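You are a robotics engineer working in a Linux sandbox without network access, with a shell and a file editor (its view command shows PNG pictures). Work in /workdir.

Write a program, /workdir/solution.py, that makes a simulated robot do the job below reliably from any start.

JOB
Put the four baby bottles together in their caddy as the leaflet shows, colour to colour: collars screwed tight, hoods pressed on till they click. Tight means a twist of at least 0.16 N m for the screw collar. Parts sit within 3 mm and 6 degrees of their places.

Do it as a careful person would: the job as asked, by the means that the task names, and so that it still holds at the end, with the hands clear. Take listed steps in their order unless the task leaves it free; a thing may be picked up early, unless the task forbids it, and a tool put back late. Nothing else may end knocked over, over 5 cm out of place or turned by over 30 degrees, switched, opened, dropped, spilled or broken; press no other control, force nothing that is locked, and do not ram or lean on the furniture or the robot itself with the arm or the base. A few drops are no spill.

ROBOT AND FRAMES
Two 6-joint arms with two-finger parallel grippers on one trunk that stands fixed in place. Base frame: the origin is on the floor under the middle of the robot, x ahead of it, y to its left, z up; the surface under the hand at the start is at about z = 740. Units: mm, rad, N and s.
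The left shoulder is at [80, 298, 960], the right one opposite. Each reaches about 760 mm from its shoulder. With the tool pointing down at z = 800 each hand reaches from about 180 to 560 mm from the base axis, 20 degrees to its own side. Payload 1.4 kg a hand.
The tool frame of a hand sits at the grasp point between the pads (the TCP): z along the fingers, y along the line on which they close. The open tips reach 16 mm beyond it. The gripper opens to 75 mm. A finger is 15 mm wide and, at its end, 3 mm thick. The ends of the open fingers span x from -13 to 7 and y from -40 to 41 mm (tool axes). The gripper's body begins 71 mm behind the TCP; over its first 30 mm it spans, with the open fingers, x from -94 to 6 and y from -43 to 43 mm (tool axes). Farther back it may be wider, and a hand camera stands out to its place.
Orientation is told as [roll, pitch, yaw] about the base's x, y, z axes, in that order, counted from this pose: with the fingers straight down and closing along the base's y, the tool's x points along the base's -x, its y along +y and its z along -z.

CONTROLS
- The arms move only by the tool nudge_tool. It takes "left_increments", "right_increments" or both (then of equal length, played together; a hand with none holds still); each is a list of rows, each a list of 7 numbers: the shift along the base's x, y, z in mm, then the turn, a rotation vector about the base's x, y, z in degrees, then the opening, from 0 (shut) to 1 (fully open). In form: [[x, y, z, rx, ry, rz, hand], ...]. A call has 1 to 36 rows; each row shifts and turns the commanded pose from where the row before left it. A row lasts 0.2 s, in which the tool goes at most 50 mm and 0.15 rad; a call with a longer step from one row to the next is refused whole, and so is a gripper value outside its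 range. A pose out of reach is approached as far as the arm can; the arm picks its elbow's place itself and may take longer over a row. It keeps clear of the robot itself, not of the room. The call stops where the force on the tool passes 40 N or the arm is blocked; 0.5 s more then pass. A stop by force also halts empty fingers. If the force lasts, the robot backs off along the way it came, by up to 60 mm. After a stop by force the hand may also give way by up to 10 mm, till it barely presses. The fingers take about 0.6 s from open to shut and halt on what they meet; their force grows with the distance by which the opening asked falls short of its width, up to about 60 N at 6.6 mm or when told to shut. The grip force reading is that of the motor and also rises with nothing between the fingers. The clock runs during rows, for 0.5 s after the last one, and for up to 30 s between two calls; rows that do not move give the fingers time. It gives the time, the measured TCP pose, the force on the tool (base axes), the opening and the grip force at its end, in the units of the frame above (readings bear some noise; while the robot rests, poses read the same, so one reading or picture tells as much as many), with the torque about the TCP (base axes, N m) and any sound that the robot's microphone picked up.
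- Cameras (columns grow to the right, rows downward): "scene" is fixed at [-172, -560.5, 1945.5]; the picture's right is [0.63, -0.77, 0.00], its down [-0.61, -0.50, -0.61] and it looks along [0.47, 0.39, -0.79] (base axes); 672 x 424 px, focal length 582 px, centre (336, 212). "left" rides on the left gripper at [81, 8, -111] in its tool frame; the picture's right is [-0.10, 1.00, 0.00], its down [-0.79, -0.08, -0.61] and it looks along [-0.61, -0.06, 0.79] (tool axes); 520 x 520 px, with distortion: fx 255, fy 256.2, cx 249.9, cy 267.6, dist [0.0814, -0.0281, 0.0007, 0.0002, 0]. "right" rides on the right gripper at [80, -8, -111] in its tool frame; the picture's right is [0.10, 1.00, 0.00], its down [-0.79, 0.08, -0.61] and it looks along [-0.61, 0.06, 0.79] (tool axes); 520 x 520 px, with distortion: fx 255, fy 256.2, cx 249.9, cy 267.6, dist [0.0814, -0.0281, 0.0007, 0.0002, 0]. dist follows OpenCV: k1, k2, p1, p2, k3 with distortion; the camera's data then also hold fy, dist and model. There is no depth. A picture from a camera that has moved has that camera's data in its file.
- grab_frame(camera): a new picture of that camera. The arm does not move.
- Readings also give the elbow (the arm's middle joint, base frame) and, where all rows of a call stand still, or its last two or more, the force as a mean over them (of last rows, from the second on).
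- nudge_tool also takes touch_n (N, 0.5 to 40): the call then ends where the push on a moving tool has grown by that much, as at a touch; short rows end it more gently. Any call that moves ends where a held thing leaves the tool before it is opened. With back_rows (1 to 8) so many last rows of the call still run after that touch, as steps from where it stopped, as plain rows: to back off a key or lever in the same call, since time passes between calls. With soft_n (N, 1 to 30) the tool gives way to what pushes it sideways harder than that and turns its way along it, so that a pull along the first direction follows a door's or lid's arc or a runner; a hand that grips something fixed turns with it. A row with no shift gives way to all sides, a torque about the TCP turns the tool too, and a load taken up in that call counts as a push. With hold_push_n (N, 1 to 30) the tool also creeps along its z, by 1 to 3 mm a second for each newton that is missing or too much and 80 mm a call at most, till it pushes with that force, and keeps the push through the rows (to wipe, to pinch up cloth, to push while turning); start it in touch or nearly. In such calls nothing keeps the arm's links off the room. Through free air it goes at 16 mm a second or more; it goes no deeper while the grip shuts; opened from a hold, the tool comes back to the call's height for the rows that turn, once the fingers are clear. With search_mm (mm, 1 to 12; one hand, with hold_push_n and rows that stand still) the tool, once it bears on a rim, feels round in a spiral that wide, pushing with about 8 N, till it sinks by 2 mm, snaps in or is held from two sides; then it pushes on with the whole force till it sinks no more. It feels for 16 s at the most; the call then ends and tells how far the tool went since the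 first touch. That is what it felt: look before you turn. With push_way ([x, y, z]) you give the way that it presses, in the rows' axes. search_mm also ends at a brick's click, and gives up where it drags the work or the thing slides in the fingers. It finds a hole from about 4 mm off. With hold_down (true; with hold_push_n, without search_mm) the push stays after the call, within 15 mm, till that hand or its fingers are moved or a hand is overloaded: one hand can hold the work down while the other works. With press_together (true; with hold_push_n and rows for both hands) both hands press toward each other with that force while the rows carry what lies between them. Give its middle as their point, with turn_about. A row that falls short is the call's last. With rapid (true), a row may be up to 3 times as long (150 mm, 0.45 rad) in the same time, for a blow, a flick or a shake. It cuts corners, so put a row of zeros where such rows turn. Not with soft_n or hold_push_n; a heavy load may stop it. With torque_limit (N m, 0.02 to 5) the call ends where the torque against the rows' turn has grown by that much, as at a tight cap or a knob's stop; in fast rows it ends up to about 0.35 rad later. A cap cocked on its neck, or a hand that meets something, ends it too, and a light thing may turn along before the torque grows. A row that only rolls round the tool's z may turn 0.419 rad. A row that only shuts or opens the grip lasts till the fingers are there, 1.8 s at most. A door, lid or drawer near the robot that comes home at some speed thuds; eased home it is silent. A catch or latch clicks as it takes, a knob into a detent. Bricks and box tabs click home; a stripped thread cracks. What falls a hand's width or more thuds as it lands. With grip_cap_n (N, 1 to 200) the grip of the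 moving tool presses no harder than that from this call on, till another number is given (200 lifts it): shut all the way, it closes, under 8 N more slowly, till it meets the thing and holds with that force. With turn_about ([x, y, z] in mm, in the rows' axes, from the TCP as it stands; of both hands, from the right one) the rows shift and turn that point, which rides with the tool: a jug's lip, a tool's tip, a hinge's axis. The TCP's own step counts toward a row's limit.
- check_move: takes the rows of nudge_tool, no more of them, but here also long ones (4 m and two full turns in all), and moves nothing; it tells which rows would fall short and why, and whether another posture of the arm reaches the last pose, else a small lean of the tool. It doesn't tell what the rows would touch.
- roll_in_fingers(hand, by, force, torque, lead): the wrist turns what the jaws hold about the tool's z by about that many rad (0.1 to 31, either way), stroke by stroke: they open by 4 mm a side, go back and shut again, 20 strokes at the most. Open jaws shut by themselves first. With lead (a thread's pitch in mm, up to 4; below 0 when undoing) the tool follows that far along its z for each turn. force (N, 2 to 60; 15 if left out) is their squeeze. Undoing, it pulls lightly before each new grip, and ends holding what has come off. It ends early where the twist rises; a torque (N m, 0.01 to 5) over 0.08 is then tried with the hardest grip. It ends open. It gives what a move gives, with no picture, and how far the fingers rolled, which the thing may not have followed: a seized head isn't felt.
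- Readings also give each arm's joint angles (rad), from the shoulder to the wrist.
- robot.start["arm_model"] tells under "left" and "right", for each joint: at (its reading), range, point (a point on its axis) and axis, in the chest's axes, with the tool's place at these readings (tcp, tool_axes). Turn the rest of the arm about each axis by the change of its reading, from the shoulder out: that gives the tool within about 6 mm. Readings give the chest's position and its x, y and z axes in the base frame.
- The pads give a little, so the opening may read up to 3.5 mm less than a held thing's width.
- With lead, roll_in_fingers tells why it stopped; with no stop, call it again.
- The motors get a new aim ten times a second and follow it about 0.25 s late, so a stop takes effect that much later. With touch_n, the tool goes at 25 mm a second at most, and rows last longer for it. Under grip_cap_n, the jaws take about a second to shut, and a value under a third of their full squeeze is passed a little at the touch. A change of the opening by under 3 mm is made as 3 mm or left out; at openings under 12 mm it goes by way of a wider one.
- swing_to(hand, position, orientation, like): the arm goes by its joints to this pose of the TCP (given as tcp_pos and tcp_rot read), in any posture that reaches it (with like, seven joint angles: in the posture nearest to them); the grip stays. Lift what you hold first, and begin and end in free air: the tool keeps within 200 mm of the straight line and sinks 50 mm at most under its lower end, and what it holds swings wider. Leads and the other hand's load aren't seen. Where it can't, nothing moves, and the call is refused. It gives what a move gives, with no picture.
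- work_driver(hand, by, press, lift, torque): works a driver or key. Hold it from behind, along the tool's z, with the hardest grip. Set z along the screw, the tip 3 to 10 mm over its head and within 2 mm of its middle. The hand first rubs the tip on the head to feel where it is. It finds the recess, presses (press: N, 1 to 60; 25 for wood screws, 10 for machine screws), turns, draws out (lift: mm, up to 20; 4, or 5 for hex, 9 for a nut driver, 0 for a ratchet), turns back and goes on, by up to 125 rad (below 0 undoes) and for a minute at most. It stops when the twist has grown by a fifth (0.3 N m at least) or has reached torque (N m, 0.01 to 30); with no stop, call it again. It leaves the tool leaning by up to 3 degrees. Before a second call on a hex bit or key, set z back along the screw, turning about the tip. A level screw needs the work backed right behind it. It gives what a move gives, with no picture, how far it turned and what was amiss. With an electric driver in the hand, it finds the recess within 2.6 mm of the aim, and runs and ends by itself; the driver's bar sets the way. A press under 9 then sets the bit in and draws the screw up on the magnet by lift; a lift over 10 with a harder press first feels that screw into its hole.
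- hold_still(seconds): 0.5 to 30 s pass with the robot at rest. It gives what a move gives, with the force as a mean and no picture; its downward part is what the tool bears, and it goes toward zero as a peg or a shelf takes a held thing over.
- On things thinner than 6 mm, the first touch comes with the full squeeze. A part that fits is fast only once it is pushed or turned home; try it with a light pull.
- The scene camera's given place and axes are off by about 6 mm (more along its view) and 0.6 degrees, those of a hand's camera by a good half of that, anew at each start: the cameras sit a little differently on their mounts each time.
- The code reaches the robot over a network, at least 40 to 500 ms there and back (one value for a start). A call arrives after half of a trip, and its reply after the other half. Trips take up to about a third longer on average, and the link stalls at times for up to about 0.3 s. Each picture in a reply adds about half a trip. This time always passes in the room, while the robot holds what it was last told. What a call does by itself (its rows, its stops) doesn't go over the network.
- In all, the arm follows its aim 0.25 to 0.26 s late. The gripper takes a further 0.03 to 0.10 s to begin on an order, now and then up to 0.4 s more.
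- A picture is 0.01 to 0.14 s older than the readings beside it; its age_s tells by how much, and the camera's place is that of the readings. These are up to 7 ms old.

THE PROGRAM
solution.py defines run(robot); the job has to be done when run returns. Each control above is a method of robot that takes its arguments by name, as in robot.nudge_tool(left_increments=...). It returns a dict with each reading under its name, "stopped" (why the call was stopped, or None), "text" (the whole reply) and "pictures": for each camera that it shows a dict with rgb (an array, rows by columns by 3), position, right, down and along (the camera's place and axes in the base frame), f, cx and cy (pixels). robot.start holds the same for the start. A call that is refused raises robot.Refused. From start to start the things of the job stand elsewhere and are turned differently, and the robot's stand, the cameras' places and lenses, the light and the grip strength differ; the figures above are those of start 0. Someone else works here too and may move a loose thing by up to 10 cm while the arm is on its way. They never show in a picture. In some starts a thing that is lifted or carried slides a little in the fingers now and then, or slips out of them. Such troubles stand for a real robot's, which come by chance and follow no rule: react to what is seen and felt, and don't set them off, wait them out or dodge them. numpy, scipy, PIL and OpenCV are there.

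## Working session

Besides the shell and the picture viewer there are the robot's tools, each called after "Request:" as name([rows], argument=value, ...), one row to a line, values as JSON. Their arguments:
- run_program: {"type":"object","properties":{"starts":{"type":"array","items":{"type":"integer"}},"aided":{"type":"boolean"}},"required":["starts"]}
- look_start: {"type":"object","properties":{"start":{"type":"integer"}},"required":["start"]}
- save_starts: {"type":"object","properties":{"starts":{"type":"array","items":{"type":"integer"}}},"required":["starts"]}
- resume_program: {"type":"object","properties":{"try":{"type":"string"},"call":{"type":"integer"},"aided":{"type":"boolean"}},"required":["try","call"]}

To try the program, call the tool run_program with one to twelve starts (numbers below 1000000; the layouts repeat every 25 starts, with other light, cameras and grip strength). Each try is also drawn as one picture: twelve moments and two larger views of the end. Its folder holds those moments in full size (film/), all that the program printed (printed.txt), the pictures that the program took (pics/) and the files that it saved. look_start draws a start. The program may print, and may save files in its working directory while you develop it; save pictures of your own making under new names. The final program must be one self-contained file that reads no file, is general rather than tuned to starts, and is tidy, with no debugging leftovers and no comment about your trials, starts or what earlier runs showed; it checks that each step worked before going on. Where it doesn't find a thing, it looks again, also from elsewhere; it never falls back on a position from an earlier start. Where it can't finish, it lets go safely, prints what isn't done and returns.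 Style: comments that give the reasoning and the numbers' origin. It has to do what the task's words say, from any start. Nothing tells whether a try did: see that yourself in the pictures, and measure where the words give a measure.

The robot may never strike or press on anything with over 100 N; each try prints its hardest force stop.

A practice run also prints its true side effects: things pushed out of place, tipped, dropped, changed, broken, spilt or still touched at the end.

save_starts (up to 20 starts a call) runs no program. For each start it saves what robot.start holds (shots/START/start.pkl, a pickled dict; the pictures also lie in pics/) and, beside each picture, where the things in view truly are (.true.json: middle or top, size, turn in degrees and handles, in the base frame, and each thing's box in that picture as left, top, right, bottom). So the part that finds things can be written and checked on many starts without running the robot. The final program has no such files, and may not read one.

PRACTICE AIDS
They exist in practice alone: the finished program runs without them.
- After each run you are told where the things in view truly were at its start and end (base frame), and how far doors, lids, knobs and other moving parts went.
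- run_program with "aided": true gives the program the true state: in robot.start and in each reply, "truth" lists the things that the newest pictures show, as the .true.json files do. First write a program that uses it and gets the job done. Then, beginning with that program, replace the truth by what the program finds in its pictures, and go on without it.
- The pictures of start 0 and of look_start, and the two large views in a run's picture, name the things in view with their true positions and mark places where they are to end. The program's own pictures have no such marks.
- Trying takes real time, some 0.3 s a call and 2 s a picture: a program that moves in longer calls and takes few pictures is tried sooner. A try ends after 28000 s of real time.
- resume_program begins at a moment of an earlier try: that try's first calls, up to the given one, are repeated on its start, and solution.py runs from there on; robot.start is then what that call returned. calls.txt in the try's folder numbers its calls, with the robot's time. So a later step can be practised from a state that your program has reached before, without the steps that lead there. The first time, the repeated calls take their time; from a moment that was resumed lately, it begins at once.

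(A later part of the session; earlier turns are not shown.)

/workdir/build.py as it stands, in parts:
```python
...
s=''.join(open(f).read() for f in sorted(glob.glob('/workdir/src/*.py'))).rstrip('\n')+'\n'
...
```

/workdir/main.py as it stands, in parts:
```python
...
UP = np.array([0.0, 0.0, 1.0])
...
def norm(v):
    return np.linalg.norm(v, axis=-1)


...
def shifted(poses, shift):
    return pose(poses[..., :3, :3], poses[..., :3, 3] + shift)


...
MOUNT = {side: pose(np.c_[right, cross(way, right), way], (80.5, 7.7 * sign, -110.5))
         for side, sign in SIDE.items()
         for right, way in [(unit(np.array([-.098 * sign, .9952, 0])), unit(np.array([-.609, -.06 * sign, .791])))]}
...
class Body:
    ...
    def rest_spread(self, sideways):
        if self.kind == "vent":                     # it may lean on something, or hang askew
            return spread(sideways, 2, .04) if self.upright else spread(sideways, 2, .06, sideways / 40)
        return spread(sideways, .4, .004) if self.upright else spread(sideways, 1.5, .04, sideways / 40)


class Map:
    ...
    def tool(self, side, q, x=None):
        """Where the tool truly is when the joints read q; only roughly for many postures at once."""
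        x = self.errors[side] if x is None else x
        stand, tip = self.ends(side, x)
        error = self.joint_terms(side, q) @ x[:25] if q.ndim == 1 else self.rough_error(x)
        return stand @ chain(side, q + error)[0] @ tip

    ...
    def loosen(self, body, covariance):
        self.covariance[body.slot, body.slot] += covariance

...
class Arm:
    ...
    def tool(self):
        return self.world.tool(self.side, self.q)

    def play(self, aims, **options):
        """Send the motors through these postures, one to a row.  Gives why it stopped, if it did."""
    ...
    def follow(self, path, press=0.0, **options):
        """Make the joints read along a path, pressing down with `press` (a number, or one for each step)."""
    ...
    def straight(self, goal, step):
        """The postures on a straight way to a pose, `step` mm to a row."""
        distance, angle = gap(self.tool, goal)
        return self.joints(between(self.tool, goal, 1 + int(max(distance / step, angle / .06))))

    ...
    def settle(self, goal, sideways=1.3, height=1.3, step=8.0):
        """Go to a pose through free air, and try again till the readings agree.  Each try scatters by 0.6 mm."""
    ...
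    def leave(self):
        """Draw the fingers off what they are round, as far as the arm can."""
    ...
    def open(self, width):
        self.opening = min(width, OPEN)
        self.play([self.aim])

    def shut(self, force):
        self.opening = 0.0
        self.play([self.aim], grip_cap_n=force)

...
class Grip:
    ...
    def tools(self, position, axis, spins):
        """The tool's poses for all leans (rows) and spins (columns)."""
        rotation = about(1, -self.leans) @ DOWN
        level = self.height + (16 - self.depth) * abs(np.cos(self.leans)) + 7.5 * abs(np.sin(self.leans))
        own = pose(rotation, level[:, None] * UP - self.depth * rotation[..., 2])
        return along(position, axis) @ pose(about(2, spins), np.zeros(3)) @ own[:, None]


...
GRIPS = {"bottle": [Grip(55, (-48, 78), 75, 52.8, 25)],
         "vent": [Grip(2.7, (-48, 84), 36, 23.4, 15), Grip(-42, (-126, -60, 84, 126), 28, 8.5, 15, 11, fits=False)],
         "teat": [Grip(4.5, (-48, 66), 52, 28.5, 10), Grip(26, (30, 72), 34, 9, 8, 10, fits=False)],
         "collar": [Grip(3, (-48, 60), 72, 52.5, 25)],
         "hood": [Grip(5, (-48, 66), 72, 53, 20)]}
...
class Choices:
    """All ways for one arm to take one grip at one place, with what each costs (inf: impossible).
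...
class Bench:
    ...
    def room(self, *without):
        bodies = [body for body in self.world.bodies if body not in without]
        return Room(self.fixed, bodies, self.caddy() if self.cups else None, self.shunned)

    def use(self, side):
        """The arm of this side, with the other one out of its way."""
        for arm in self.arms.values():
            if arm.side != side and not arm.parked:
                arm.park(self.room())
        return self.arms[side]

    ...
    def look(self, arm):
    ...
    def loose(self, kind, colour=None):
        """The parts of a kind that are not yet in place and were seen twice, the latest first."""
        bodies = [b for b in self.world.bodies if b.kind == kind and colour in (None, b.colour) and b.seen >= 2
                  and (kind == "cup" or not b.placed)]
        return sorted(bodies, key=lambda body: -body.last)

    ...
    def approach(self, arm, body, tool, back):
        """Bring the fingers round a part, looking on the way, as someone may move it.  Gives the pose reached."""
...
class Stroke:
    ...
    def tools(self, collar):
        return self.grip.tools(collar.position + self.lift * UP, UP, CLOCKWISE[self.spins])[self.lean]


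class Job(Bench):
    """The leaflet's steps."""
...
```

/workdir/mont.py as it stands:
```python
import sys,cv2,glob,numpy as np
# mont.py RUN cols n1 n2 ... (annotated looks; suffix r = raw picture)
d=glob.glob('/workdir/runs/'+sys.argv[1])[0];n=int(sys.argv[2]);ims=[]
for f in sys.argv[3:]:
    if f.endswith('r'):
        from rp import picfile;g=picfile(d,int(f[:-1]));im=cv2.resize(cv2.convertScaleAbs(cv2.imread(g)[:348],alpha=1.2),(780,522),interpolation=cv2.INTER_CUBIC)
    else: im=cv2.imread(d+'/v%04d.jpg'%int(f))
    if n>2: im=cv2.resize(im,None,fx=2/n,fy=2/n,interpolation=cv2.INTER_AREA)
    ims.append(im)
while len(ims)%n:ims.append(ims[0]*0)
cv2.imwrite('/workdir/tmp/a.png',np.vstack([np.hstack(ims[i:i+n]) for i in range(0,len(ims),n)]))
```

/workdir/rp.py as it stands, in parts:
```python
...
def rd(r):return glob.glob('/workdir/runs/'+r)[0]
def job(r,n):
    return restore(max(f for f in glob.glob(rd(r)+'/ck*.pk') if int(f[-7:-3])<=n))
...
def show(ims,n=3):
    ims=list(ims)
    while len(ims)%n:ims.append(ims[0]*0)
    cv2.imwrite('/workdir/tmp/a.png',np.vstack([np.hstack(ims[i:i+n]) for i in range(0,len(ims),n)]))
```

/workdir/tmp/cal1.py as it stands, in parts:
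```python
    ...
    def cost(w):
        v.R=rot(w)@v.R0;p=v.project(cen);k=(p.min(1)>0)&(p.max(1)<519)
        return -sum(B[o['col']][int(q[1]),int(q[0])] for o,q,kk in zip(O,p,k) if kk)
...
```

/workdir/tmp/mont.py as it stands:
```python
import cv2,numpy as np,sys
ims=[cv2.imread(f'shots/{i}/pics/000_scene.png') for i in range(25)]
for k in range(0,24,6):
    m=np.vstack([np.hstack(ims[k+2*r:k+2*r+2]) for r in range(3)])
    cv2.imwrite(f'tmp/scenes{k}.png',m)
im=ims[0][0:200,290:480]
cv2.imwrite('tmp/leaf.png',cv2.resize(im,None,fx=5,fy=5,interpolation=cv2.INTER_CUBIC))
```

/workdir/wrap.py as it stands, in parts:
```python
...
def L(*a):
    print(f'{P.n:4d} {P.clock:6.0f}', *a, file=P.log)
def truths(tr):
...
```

View /workdir/tmp/a.png

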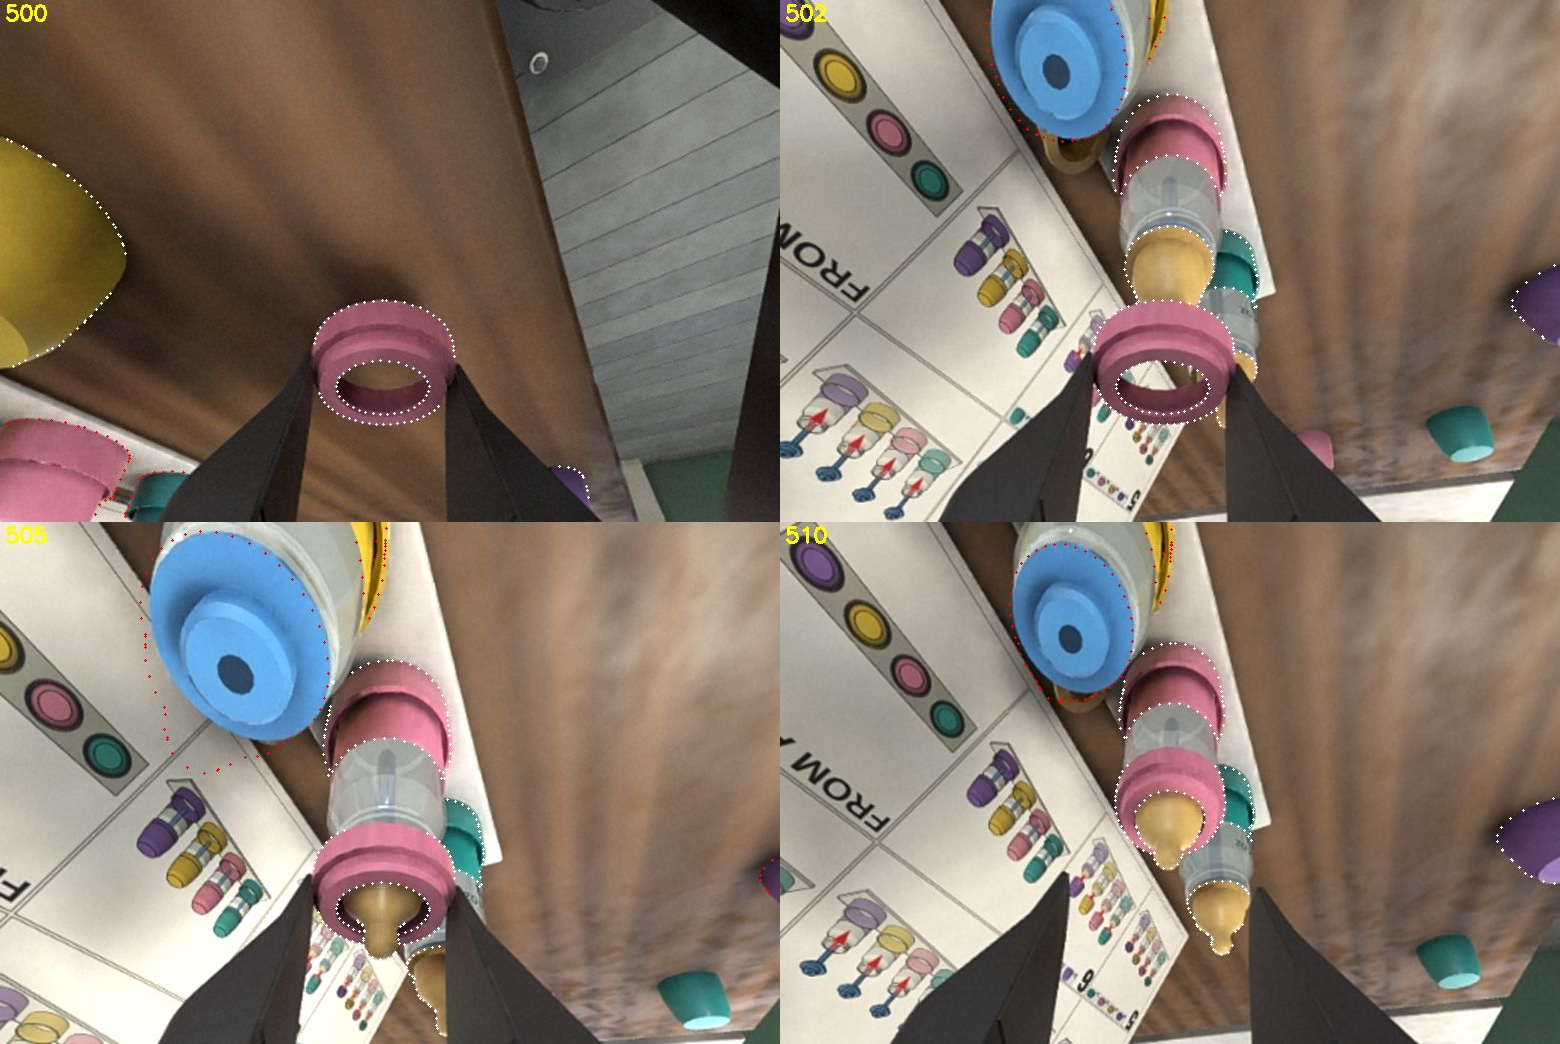

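```bash
cd /workdir && ./py mont.py 035_start12 3 465 471 479 481 483 485 && ./lg 035_start12 334 448 "==|take|seated|TROUBLE|!!|put"; cat runs/035_start12/printed.txt | tail -5; ls runs/035_start12/film | head -20
```

```text
 334 547 == fit bottle real 0 wait 0
 334 547 == fit vent real 0 wait 0
 334 547 == fit teat real 0 wait 0
 334 547 take grip 4.5 lean 12.0 cost 0.0 0.0 seat [489.8 -129.8 849.6]
 348 582 put q [39. 74. 122. 97. 158. 1.]
 384 657 == fit teat real 48 wait 45
 384 657 seated True [0.2 0.6 102.1] tan teat [489.7 -130. 850.6] t0 s2
 384 657 == fit teat real 48 wait 45
 384 657 take grip 4.5 lean 6.0 cost 0.1 0.0 seat [490.5 -213.1 849.1]
 394 678 put q [21. 76. 121. 107. 157. -4.]
 411 711 == fit teat real 81 wait 76
 411 711 seated True [-1.2 -1.5 102.9] tan teat [489.7 -214.3 850.5] t0 s2
 411 711 == fit teat real 81 wait 76
 411 711 take grip 4.5 lean 24.0 cost 0.1 0.1 seat [488.9 34.4 850.]
 421 730 put q [67. 89. 97. 85. 158. 3.]
 448 788 == fit teat real 123 wait 115
 448 788 seated True [-2.3 -1.4 102.] tan teat [487.4 33.1 850.3] t1 s2
 448 788 == fit teat real 123 wait 115
 448 788 take grip 4.5 lean 30.0 cost 0.2 0.2 seat [490. -47.5 849.4]
Not done on the teal bottle: collar, hood.
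Not done on the pink bottle: collar, hood.
Not done on the yellow bottle: collar, hood.
Not done on the purple bottle: collar, hood.
END calls 516 clock 924 real 189 wait 172
00_547s.png
01_577s.png
02_609s.png
03_641s.png
04_676s.png
05_716s.png
06_716s.png
07_755s.png
08_798s.png
09_842s.png
10_886s.png
11_924s.png
```

View /workdir/tmp/a.png

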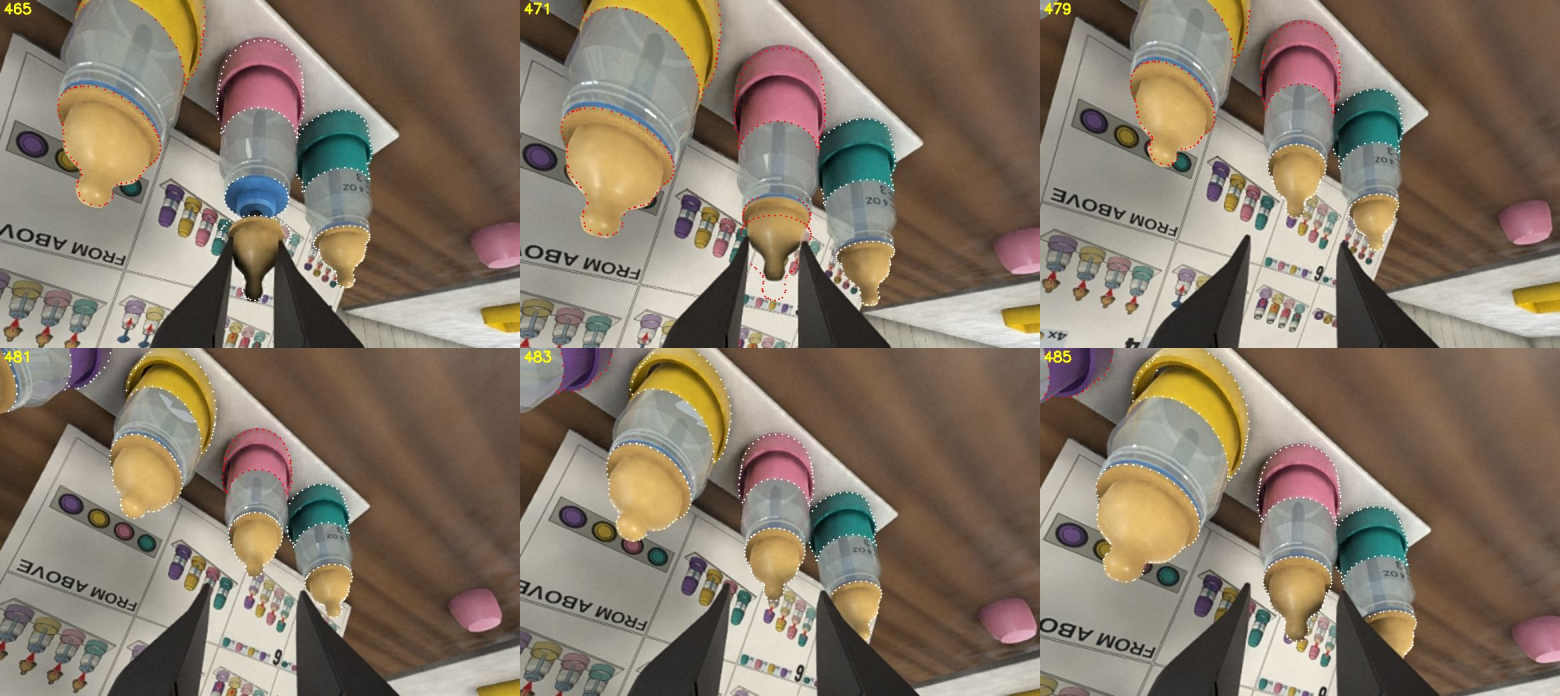

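```bash
cd /workdir && ls runs/037_start12/film; grep -E "^ *(48[5-9]|49[0-9]|50[0-2]) " runs/037_start12/calls.txt | cut -c1-150; cat > tmp/t.py <<'E'
from rp import *
j=job('037_start12',490)
A=[eval(l) for l in open(rd('035_start12')+'/a.txt')]
for a in A:
    if 484<=a[0]<=502:
        t=j.world.tool(a[1],np.array(a[4])); print(a[0],a[2],t[:3,3],np.array(a[4]),'cam',(t@MOUNT['right'])[:3,3])
ims=[cv2.imread(f) for f in sorted(glob.glob(rd('035_start12')+'/film/*'))[9:12]+sorted(glob.glob(rd('037_start12')+'/film/*'))[0:3]]
print([i.shape for i in ims]); show(ims,3)
E
./py tmp/t.py
```

```text
00_547s.png
01_608s.png
02_641s.png
03_714s.png
04_754s.png
05_841s.png
06_885s.png
07_984s.png
08_1037s.png
09_1151s.png
10_1214s.png
11_1301s.png
485 862.4 s grab_frame
486 865.3 s nudge_tool
487 867.8 s nudge_tool
488 868.9 s nudge_tool
489 870.2 s nudge_tool
490 872.6 s nudge_tool
491 877.4 s nudge_tool
492 877.8 s grab_frame
493 881.2 s nudge_tool
494 881.5 s grab_frame
495 884.9 s nudge_tool
496 885.3 s grab_frame
497 888.0 s nudge_tool
498 889.9 s nudge_tool
499 891.6 s nudge_tool
500 892.0 s grab_frame
501 897.5 s nudge_tool
502 897.9 s grab_frame
484 11 [487.07 -50.83 874.12] [0.53 0.77 1.17 0.89 1.57 0.02] cam [ 395.02 -113.22  954.03]
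486 8 [486.65 -50.95 872.09] [0.53 0.78 1.16 0.89 1.57 0.02] cam [ 394.94 -112.85  952.76]
487 1 [487.06 -50.7  872.15] [0.53 0.78 1.16 0.89 1.57 0.02] cam [ 395.22 -112.69  952.6 ]
488 1 [487.06 -50.7  872.15] [0.53 0.78 1.16 0.89 1.57 0.02] cam [ 395.22 -112.69  952.6 ]
489 1 [487.06 -50.7  872.15] [0.53 0.78 1.16 0.89 1.57 0.02] cam [ 395.22 -112.69  952.6 ]
490 8 [476.31 -57.26 932.56] [0.53 0.71 1.04 1.08 1.57 0.02] cam [ 384.59 -119.27 1013.14]
491 21 [259.15 -42.46 817.91] [0.93 0.26 2.2  0.38 1.6  0.15] cam [ 187.17 -125.86  899.22]
493 11 [261.58 -40.83 791.75] [0.93 0.34 2.23 0.27 1.61 0.15] cam [ 189.39 -124.39  872.72]
495 11 [263.78 -37.06 773.76] [0.93 0.4  2.23 0.2  1.61 0.15] cam [ 191.5  -120.65  854.62]
496 8 [258.4  -39.28 836.38] [0.94 0.22 2.16 0.44 1.61 0.16] cam [ 186.16 -123.43  916.69]
497 3 [261.25 -37.57 819.51] [0.93 0.27 2.19 0.37 1.61 0.16] cam [ 188.66 -121.94  899.28]
500 11 [262.2  -35.1  792.83] [0.94 0.35 2.21 0.27 1.61 0.16] cam [ 189.79 -119.12  873.12]
502 11 [264.66 -31.51 777.94] [0.94 0.4  2.21 0.21 1.61 0.16] cam [ 192.11 -115.73  857.9 ]
[(400, 640, 3), (400, 640, 3), (400, 640, 3), (400, 640, 3), (400, 640, 3), (400, 640, 3)]
```

View /workdir/tmp/a.png

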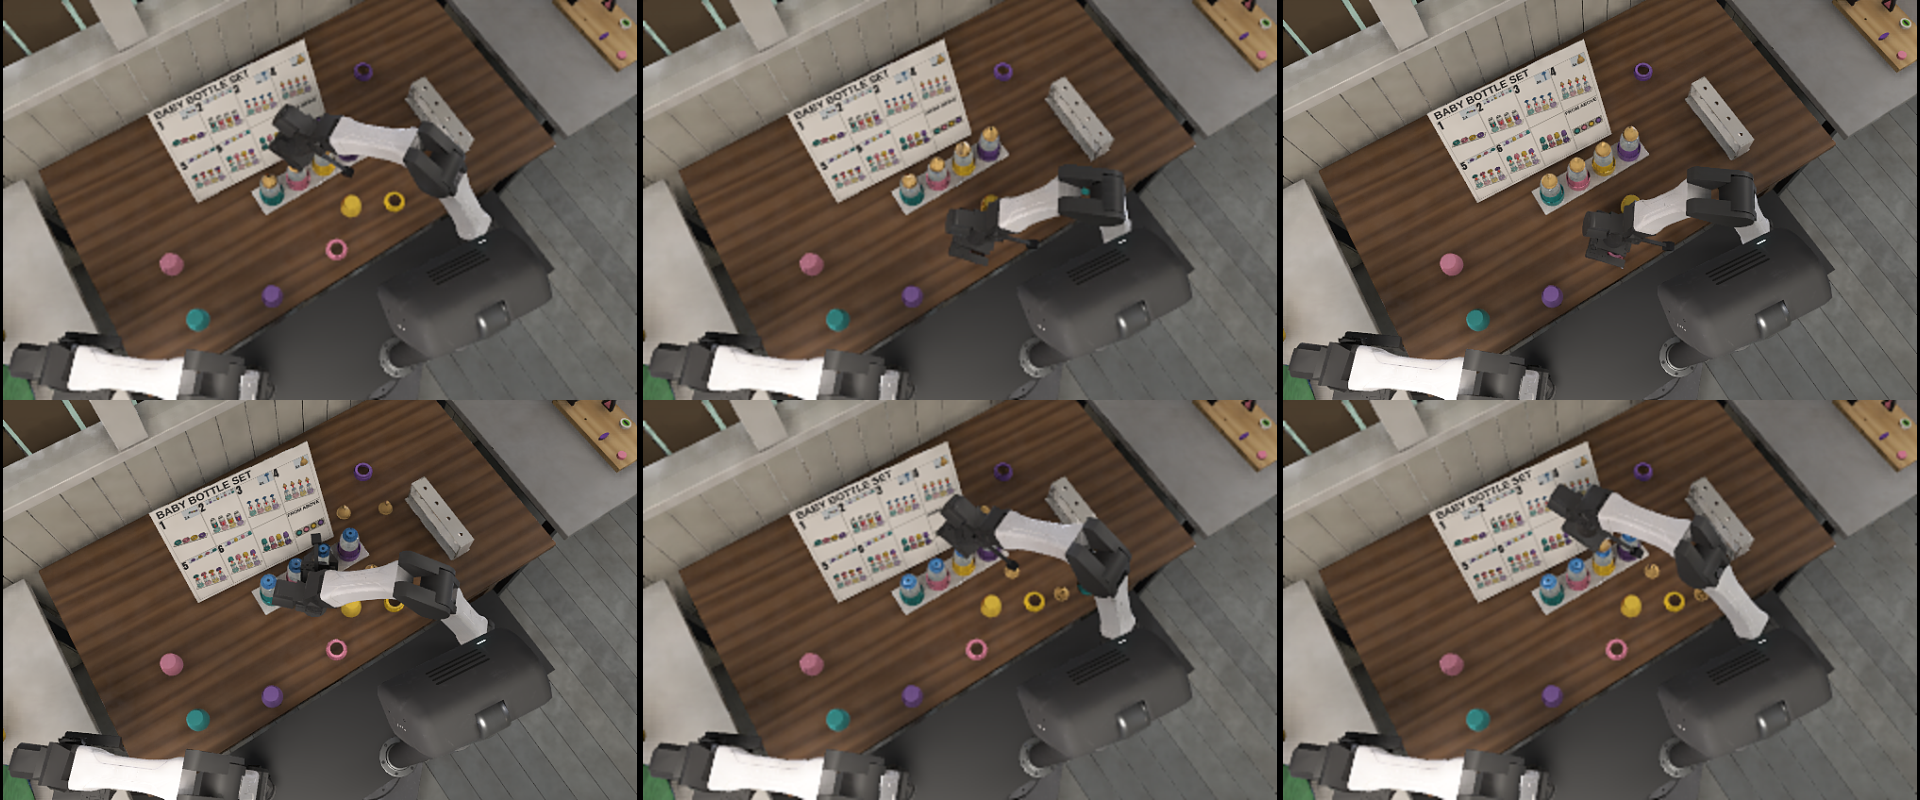

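```bash
cd /workdir && cat > tmp/t.py <<'E'
from rp import *
ims=[cv2.resize(cv2.imread(f)[60:280,130:480],None,fx=1.6,fy=1.6) for f in sorted(glob.glob(rd('037_start12')+'/film/*'))[3:9]]
show(ims,3)
E
./py tmp/t.py
```

```text
(no output)
```

View /workdir/tmp/a.png

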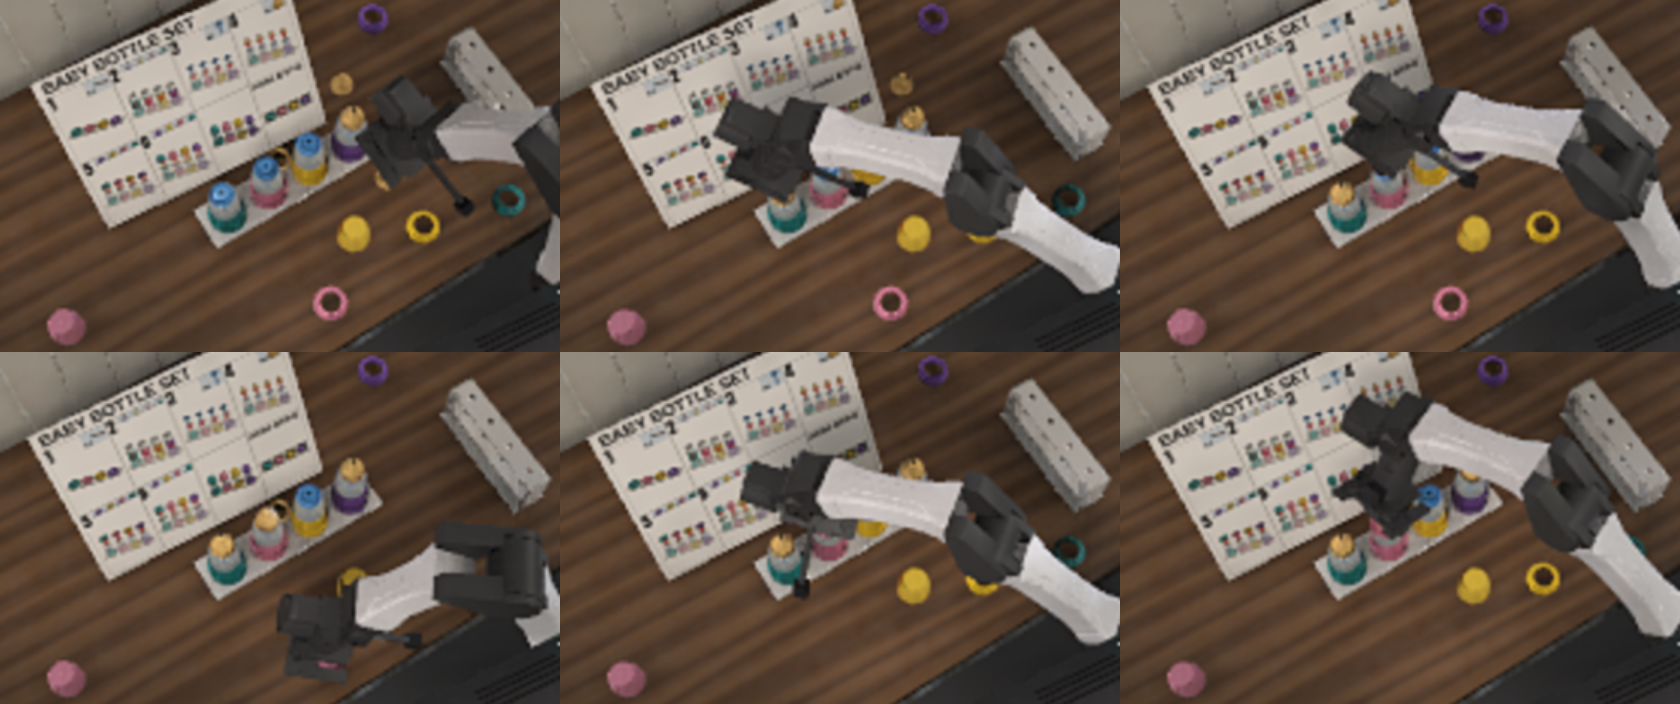

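```bash
cd /workdir && W=200 ./lg 035_start12 344 448
```

```text
 345 577 settle 5 off [-1.8 -0.3 -1.3]
 346 579 shut 27.4 9.9
 347 582 line [1.5 0.2 -81.5] w 25.4
 348 582 look r n1 load ok in [1.9 -0.1 21.8] a-12.1 w25.4 at [550.1 -379.2 760.2] T [-8.1 0.2 1.8] tilt 0 | Xtan teat [548.9 -379.5 740.3] t0 s22 T [-6.9 0.5 21.7] tilt 0
 348 582 put q [39. 74. 122. 97. 158. 1.]
 350 587 look r n5 load ok in [2.1 0.1 22.] a-12.3 w25.4 at [488.8 -126.1 881.6] T [-5.8 0.1 0.4] tilt 0 | +yellow bottle [489.6 -130. 748.3] t0 s7 T [-6.6 0. -0.3] tilt 0
 354 594 look r n5 load ok in [7.3 1.3 26.7] a-21.4 w30.4 at [484.7 -132.3 856.9] T [-4.2 -1.1 -2.4] tilt 13 | +yellow bottle [489.6 -130.4 748.4] t1 s8 T [-6.6 0.4 -0.4] tilt 0
 357 603 settle 3 off [0.4 -0.4 0.7]
 358 603 look r n5 load ok in [9.2 1.7 28.7] a-31.0 w30.4 at [489.4 -130.9 861.] T [-4.6 -0.4 -0.6] tilt 12 | +yellow bottle [489.5 -130.3 748.4] t1 s9 T [-6.5 0.3 -0.4] tilt 0
 361 611 settle 3 off [-0.2 0.2 -0.1]
 362 611 look r n5 load ok in [13.4 1.4 29.5] a-38.3 w30.4 at [486.7 -132. 859.1] T [-1.5 -0.4 -4.5] tilt 14 | +yellow bottle [489.5 -130.3 748.5] t1 s10 T [-6.5 0.3 -0.5] tilt 0
 366 622 settle 4 off [-0.5 -0.2 0.3]
 367 624 line [3.8 0.8 2.8] w 30.4
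 368 626 line [4.3 0.9 11.9] w 30.4
 369 626 look r n3 load ok in [12.4 3.3 43.4] a-12.0 w30.4 at [502.3 -126.1 851.] T [-18.3 -3.9 -1.] tilt 0 | -yellow bottle [489.5 -130.3 748.5] t1 s10 T [-6.5 0.3 -0.5] tilt 0
 374 641 settle 5 off [1.1 -0.2 0.1]
 375 641 look r n6 load ok in [20.1 5.5 42.] a-14.8 w30.4 at [482.4 -131.3 861.4] T [1.6 1.3 -11.4] tilt 0 | +yellow bottle [489.5 -130.5 748.5] t1 s11 T [-6.5 0.5 -0.5] tilt 0
 378 646 look r n6 load ok in [26.2 7.3 42.4] a-16.5 w30.4 at [483.3 -130.9 859.8] T [0.7 0.9 -9.8] tilt 0 | +yellow bottle [489.4 -130.6 748.5] t1 s12 T [-6.4 0.6 -0.5] tilt 0
 380 652 line [-0.2 0.1 -3.4] w 30.4
 384 657 look r n6 | -yellow bottle [489.5 -130.6 748.5] t1 s12 T [-6.5 0.6 -0.5] tilt 0 | +tan teat [489.7 -130. 850.6] t0 s2 T [-5.7 0. -0.6] tilt 0
 384 657 == fit teat real 48 wait 45
 384 657 seated True [0.2 0.6 102.1] tan teat [489.7 -130. 850.6] t0 s2
 384 657 == fit teat real 48 wait 45
 384 657 take grip 4.5 lean 6.0 cost 0.1 0.0 seat [490.5 -213.1 849.1]
 384 657 approach right tan teat [278.9 -316.3 740.3] t0 s16 q [-8. 27. 252. 26. 159. 6.]
 386 663 look r n5 | +tan teat [278.9 -316.3 740.3] t0 s17 T [-6.9 1.3 -0.3] tilt 0
 388 667 look r n5 | +tan teat [278.9 -316.3 740.3] t0 s18 T [-6.9 1.3 -0.3] tilt 0
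 390 670 look r n4 | +tan teat [279. -316.3 740.4] t0 s19 T [-7. 1.3 -0.4] tilt 0
 392 676 shut 27.4 4.6
 393 678 line [2. 0.2 -80.4] w 25.4
 394 678 look r n5 load ok in [2.4 -0. 22.] a-5.4 w25.4 at [281. -316.1 761.1] T [-6.7 1.1 0.9] tilt 1 | Xtan teat [279. -316.3 740.4] t0 s19 T [-4.6 1.3 21.6] tilt 1
 394 678 put q [21. 76. 121. 107. 157. -4.]
 396 683 look r n7 load ok in [2.6 0. 22.2] a-5.2 w25.4 at [491.2 -210.8 878.1] T [-5.9 1. -0.1] tilt 1 | +purple bottle [490.5 -213.1 747.6] t0 s29 T [-7.5 0.1 0.4] tilt 0
 401 693 look r n7 load ok in [4.3 -0.7 30.6] a-20.2 w30.4 at [490. -212.4 851.2] T [0.1 6.9 3.4] tilt 14 | -purple bottle [490.5 -213.1 747.6] t0 s29 T [-7.5 0.1 0.4] tilt 0
 404 700 look r n5 load ok in [3.8 -1.1 31.] a-19.1 w30.4 at [492.1 -213.5 861.4] T [-6.4 4.5 4.1] tilt 12 | -purple bottle [490.4 -213.1 747.6] t0 s29 T [-7.4 0.1 0.4] tilt 0
 406 703 look r n5 load ok in [4. -1. 31.] a-19.3 w30.4 at [489.8 -214. 860.6] T [-6.8 3.7 3.7] tilt 10 | -purple bottle [490.4 -213.1 747.6] t0 s29 T [-7.4 0.1 0.4] tilt 0
 407 706 line [0.5 0.2 -0.8] w 30.4
 411 711 look r n7 | +purple bottle [490.9 -212.7 747.6] t0 s30 T [-7.9 -0.3 0.4] tilt 0 | +tan teat [489.7 -214.3 850.5] t0 s2 T [-6.7 0.3 -0.5] tilt 0
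 411 711 == fit teat real 81 wait 76
 411 711 seated True [-1.2 -1.5 102.9] tan teat [489.7 -214.3 850.5] t0 s2
 411 711 == fit teat real 81 wait 76
 411 711 take grip 4.5 lean 24.0 cost 0.1 0.1 seat [488.9 34.4 850.]
 411 711 approach right tan teat [405.3 -237.4 740.4] t0 s37 q [20. 42. 230. -0. 161. 7.]
 413 716 look r n9 | +tan teat [405.3 -237.3 740.4] t0 s38 T [-7.3 0.3 -0.4] tilt 0
 415 720 look r n6 | +tan teat [405.3 -237.3 740.4] t0 s39 T [-7.3 0.3 -0.4] tilt 0
 417 723 look r n4 | -tan teat [405.3 -237.3 740.4] t0 s39 T [-7.3 0.3 -0.4] tilt 0
 419 729 shut 29.0 9.2
 420 730 line [0.1 0. -80.9] w 25.7
 421 730 look r n4 load ok in [5.9 0. 22.8] a-23.9 w25.7 at [405.2 -237.7 760.4] T [-6.4 0.9 0.6] tilt 1 | Xtan teat [405.3 -237.3 740.4] t0 s39 T [-6.5 0.6 20.6] tilt 1
 421 730 put q [67. 89. 97. 85. 158. 3.]
 423 736 look r n3 load ok in [5.1 0.8 23.2] a-20.8 w25.7 at [489.2 35.3 882.4] T [-5.5 -0.2 0.6] tilt 1 | +teal bottle [488.9 34.4 748.4] t1 s24 T [-6.9 -0.4 -0.4] tilt 0
 426 745 settle 3 off [-0.5 -0.6 -1.3]
 429 749 look r n2 load UNSEEN in [5.1 0.8 23.2] a-20.8 w29.4 at [488.7 36.4 868.2] T [-6.7 -1.4 -18.2] tilt 0 | -teal bottle [488.9 34.4 748.4] t1 s24 T [-6.9 -0.4 -0.4] tilt 0
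 433 760 settle 4 off [0.1 -0.2 0.2]
 434 760 look r n3 load ok in [12.5 -0.5 22.9] a-23.6 w29.4 at [482.6 28.8 857.] T [-0.6 5.2 -7.] tilt 0 | +teal bottle [488.9 34.3 748.4] t1 s25 T [-6.9 -0.3 -0.4] tilt 0
 439 773 settle 5 off [1.3 0.8 1.1]
 440 773 look r n2 load UNSEEN in [12.5 -0.5 22.9] a-23.6 w29.4 at [490.4 35. 862.5] T [-8.4 -1. -12.5] tilt 0 | -teal bottle [488.9 34.3 748.4] t1 s25 T [-6.9 -0.3 -0.4] tilt 0
 443 782 settle 3 off [-0.1 -0. 1.5]
 444 784 line [3.1 1. 2.4] w 29.4
 448 788 look r n3 | -teal bottle [489.7 34.5 748.4] t1 s25 T [-7.7 -0.5 -0.4] tilt 0 | +tan teat [487.4 33.1 850.3] t1 s2 T [-6.4 -0.1 -0.3] tilt 0
 448 788 == fit teat real 123 wait 115
 448 788 seated True [-2.3 -1.4 102.] tan teat [487.4 33.1 850.3] t1 s2
 448 788 == fit teat real 123 wait 115
 448 788 take grip 4.5 lean 30.0 cost 0.2 0.2 seat [490. -47.5 849.4]
 448 788 approach right tan teat [600.6 -268.5 740.2] t0 s52 q [1. 95. 135. 37. 133. -44.]
```

```bash
cd /workdir && for r in 029_start12 030_start12 031_start12 032_start12 033_start12 034_start12; do [ -f runs/$r/log.txt ] && { echo "--- $r"; W=150 ./lg $r 334 420 "shut|line|seated|TROUBLE|!!" | head -14; }; done; ls runs/035_start12 | grep -v -E "^(v0|ck)"
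```

```text
--- 029_start12
 348 572 shut 28.1 8.8
 376 606 seated True [-0.5 1.5 102.5] tan teat [489.2 -129.5 850.9] t0 s2
 390 627 shut 28.1 5.9
 391 630 !! stopped in row 4 (right hand): the held thing left the tool; the commanded pose is now the measured one []
 391 630 TROUBLE the right arm stopped: stopped in row 4 (right hand): the held thing left the tool; the commanded pose is now the measured one
 410 662 shut 28.4 10.7
 413 667 !! stopped in row 7 (right hand): the held thing left the tool; the commanded pose is now the measured one ['heard: thud']
 413 667 TROUBLE the right arm stopped: stopped in row 7 (right hand): the held thing left the tool; the commanded pose is now the measured one
--- 030_start12
--- 031_start12
--- 032_start12
--- 033_start12
--- 034_start12
 342 569 shut 27.7 4.9
 368 620 TROUBLE the tan teat does not go down on its seat
 388 660 shut 27.7 9.7
 403 687 seated True [0.8 1.2 102.7] tan teat [489.9 -129.4 851.2] t0 s2
 411 706 shut 27.7 5.4
a.txt
calls.txt
film
film.png
log.txt
pics
printed.txt
q.txt
solution.py
```

```bash
cd /workdir && cat build.py ed.py | head -50; cat > tmp/x1.py <<'E'
def experiment(s):
    arm=s.use('right')
    def teat():
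        return min(s.loose('teat'),key=lambda b:norm(b.position-(400,-240,740)))
    def T(tag):
        r=s.robot.grab_frame(camera='right'); 
        t=min((t for t in truths(P.truth) if t[0]=='teat'),key=lambda t:norm(t[1]-arm.tool[:3,3]))
        L(tag,'w',arm.width,'F',P.last['right_gripper_force'],'teat',t[1],'tilt',t[2],'tcp',arm.tool[:3,3])
    for g,force in [(0,2),(0,4),(0,6),(0,10),(0,20),(1,3),(1,8),(1,20)]:
        try:
            body=teat(); grip=GRIPS['teat'][g]
            c=Choices(s.world,s.room(body),'right',grip,body.position,UP,[20*UP]); 
            i=np.unravel_index(c.cost.argmin(),c.cost.shape)
            arm.opening=grip.opening
            s.approach(arm,body,c.tools[i],c.back[i])
            L('#### grip',g,'force',force,'lean',np.degrees(grip.leans[i[0]]))
            arm.shut(force); T('shut')
            arm.play([arm.aim]*5); T('wait')
            t0=arm.tool
            stop=arm.follow(arm.straight(shifted(t0,30*UP),6)); T('lift %s'%stop)
            q=arm.q
            stop=arm.follow(q+np.outer([1,2,1,0,-1,0],[.05,0,0,0,0,0])); T('shake %s'%stop)
            s.look(arm)
            arm.settle(shifted(t0,5*UP)); T('low')
            for k in range(2):
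                arm.open(arm.width+3.1); arm.play([arm.aim]*3); T('ease')
            arm.open(grip.opening); arm.leave(); s.world.loosen(body,body.rest_spread(5)); s.look(arm)
        except Trouble as e:
            arm.open(50); arm.leave(); s.look(arm)
    raise KeyboardInterrupt
Job.work=experiment
E
python3 build.py resume=028_start12:334 extra=tmp/x1.py
```

```text
import glob,sys
s=''.join(open(f).read() for f in sorted(glob.glob('/workdir/src/*.py'))).rstrip('\n')+'\n'
open('/workdir/main.py','w').write(s)
o=dict(a.split('=') for a in sys.argv[1:] if '=' in a)
d=s+open('/workdir/wrap.py').read()+f"RESUME={o.get('resume')!r}\nUNTIL={o.get('until')!r}\n"+(open(o['extra']).read() if 'extra' in o else '')
open('/workdir/devmain.py','w').write(d)
open('/workdir/solution.py','w').write(s if 'final' in sys.argv else d)
def sub(f,a,b,n=1):
    f=f if '.' in f else __import__('glob').glob('/workdir/src/%s_*.py'%f)[0]
    s=open(f).read(); assert s.count(a)>=1,(f,a); open(f,'w').write(s.replace(a,b) if n==0 else s.replace(a,b,n))
def span(f,a,b,t):
    "replace from a up to (not incl.) b"
    f=f if '.' in f else __import__('glob').glob('/workdir/src/%s_*.py'%f)[0]
    s=open(f).read();i=s.index(a);j=s.index(b,i+1) if b else len(s);open(f,'w').write(s[:i]+t+s[j:])
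```

Request:
resume_program(try="028_start12", call=334, aided=true)

```text
start 12: the program ran to its end; ended at 881 s after 217 calls; force stops 0; side effects: none; picture: runs/038_start12/film.png
truly, at the start (base frame, mm): bottle caddy middle [482.0, -90.0, 756.0], turned -90.0 degrees; baby bottle middle [360.0, -39.0, 790.0], turned -79.0 degrees; vent tube middle [544.0, -555.0, 753.0], turned -76.0 degrees; teat middle [272.0, -315.0, 760.0], turned -85.0 degrees; baby bottle middle [355.0, 74.0, 790.0], turned -128.0 degrees; vent tube middle [456.0, -559.0, 753.0], turned -66.0 degrees; teat middle [541.0, -379.0, 760.0], turned 64.0 degrees; baby bottle middle [674.0, 293.0, 790.0], turned 121.0 degrees; vent tube middle [341.0, -315.0, 753.0], turned 74.0 degrees; teat middle [398.0, -237.0, 760.0], turned 39.0 degrees; baby bottle middle [402.0, 231.0, 790.0], turned 36.0 degrees; vent tube middle [267.0, -540.0, 753.0], turned -174.0 degrees; teat middle [593.0, -269.0, 760.0], turned 96.0 degrees; screw collar middle [253.0, -389.0, 749.0], turned -17.0 degrees; bottle hood middle [292.0, 360.0, 764.0], turned -180.0 degrees; screw collar middle [261.0, -33.0, 749.0], turned 122.0 degrees
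truly, at the end (base frame, mm): bottle caddy middle [482.0, -90.0, 756.0], turned -90.0 degrees; baby bottle middle [482.0, 34.0, 798.0], turned -78.0 degrees; vent tube middle [483.0, -213.0, 816.0], turned 175.0 degrees; teat middle [273.0, -315.0, 760.0], turned -89.0 degrees; baby bottle middle [483.0, -48.0, 798.0], turned -150.0 degrees; vent tube middle [483.0, -48.0, 816.0], turned 57.0 degrees; teat middle [541.0, -379.0, 760.0], turned 64.0 degrees; baby bottle middle [483.0, -130.0, 798.0], turned 61.0 degrees; vent tube middle [482.0, 35.0, 816.0], turned 126.0 degrees; teat middle [392.0, -231.0, 760.0], turned 41.0 degrees; baby bottle middle [483.0, -213.0, 798.0], turned -8.0 degrees; vent tube middle [484.0, -129.0, 816.0], turned 67.0 degrees; teat middle [593.0, -269.0, 760.0], turned 96.0 degrees; screw collar middle [253.0, -389.0, 749.0], turned -17.0 degrees; bottle hood middle [292.0, 360.0, 764.0], turned -180.0 degrees; screw collar middle [261.0, -33.0, 749.0], turned 122.0 degrees
END calls 551 clock 880 real 184 wait 174
```

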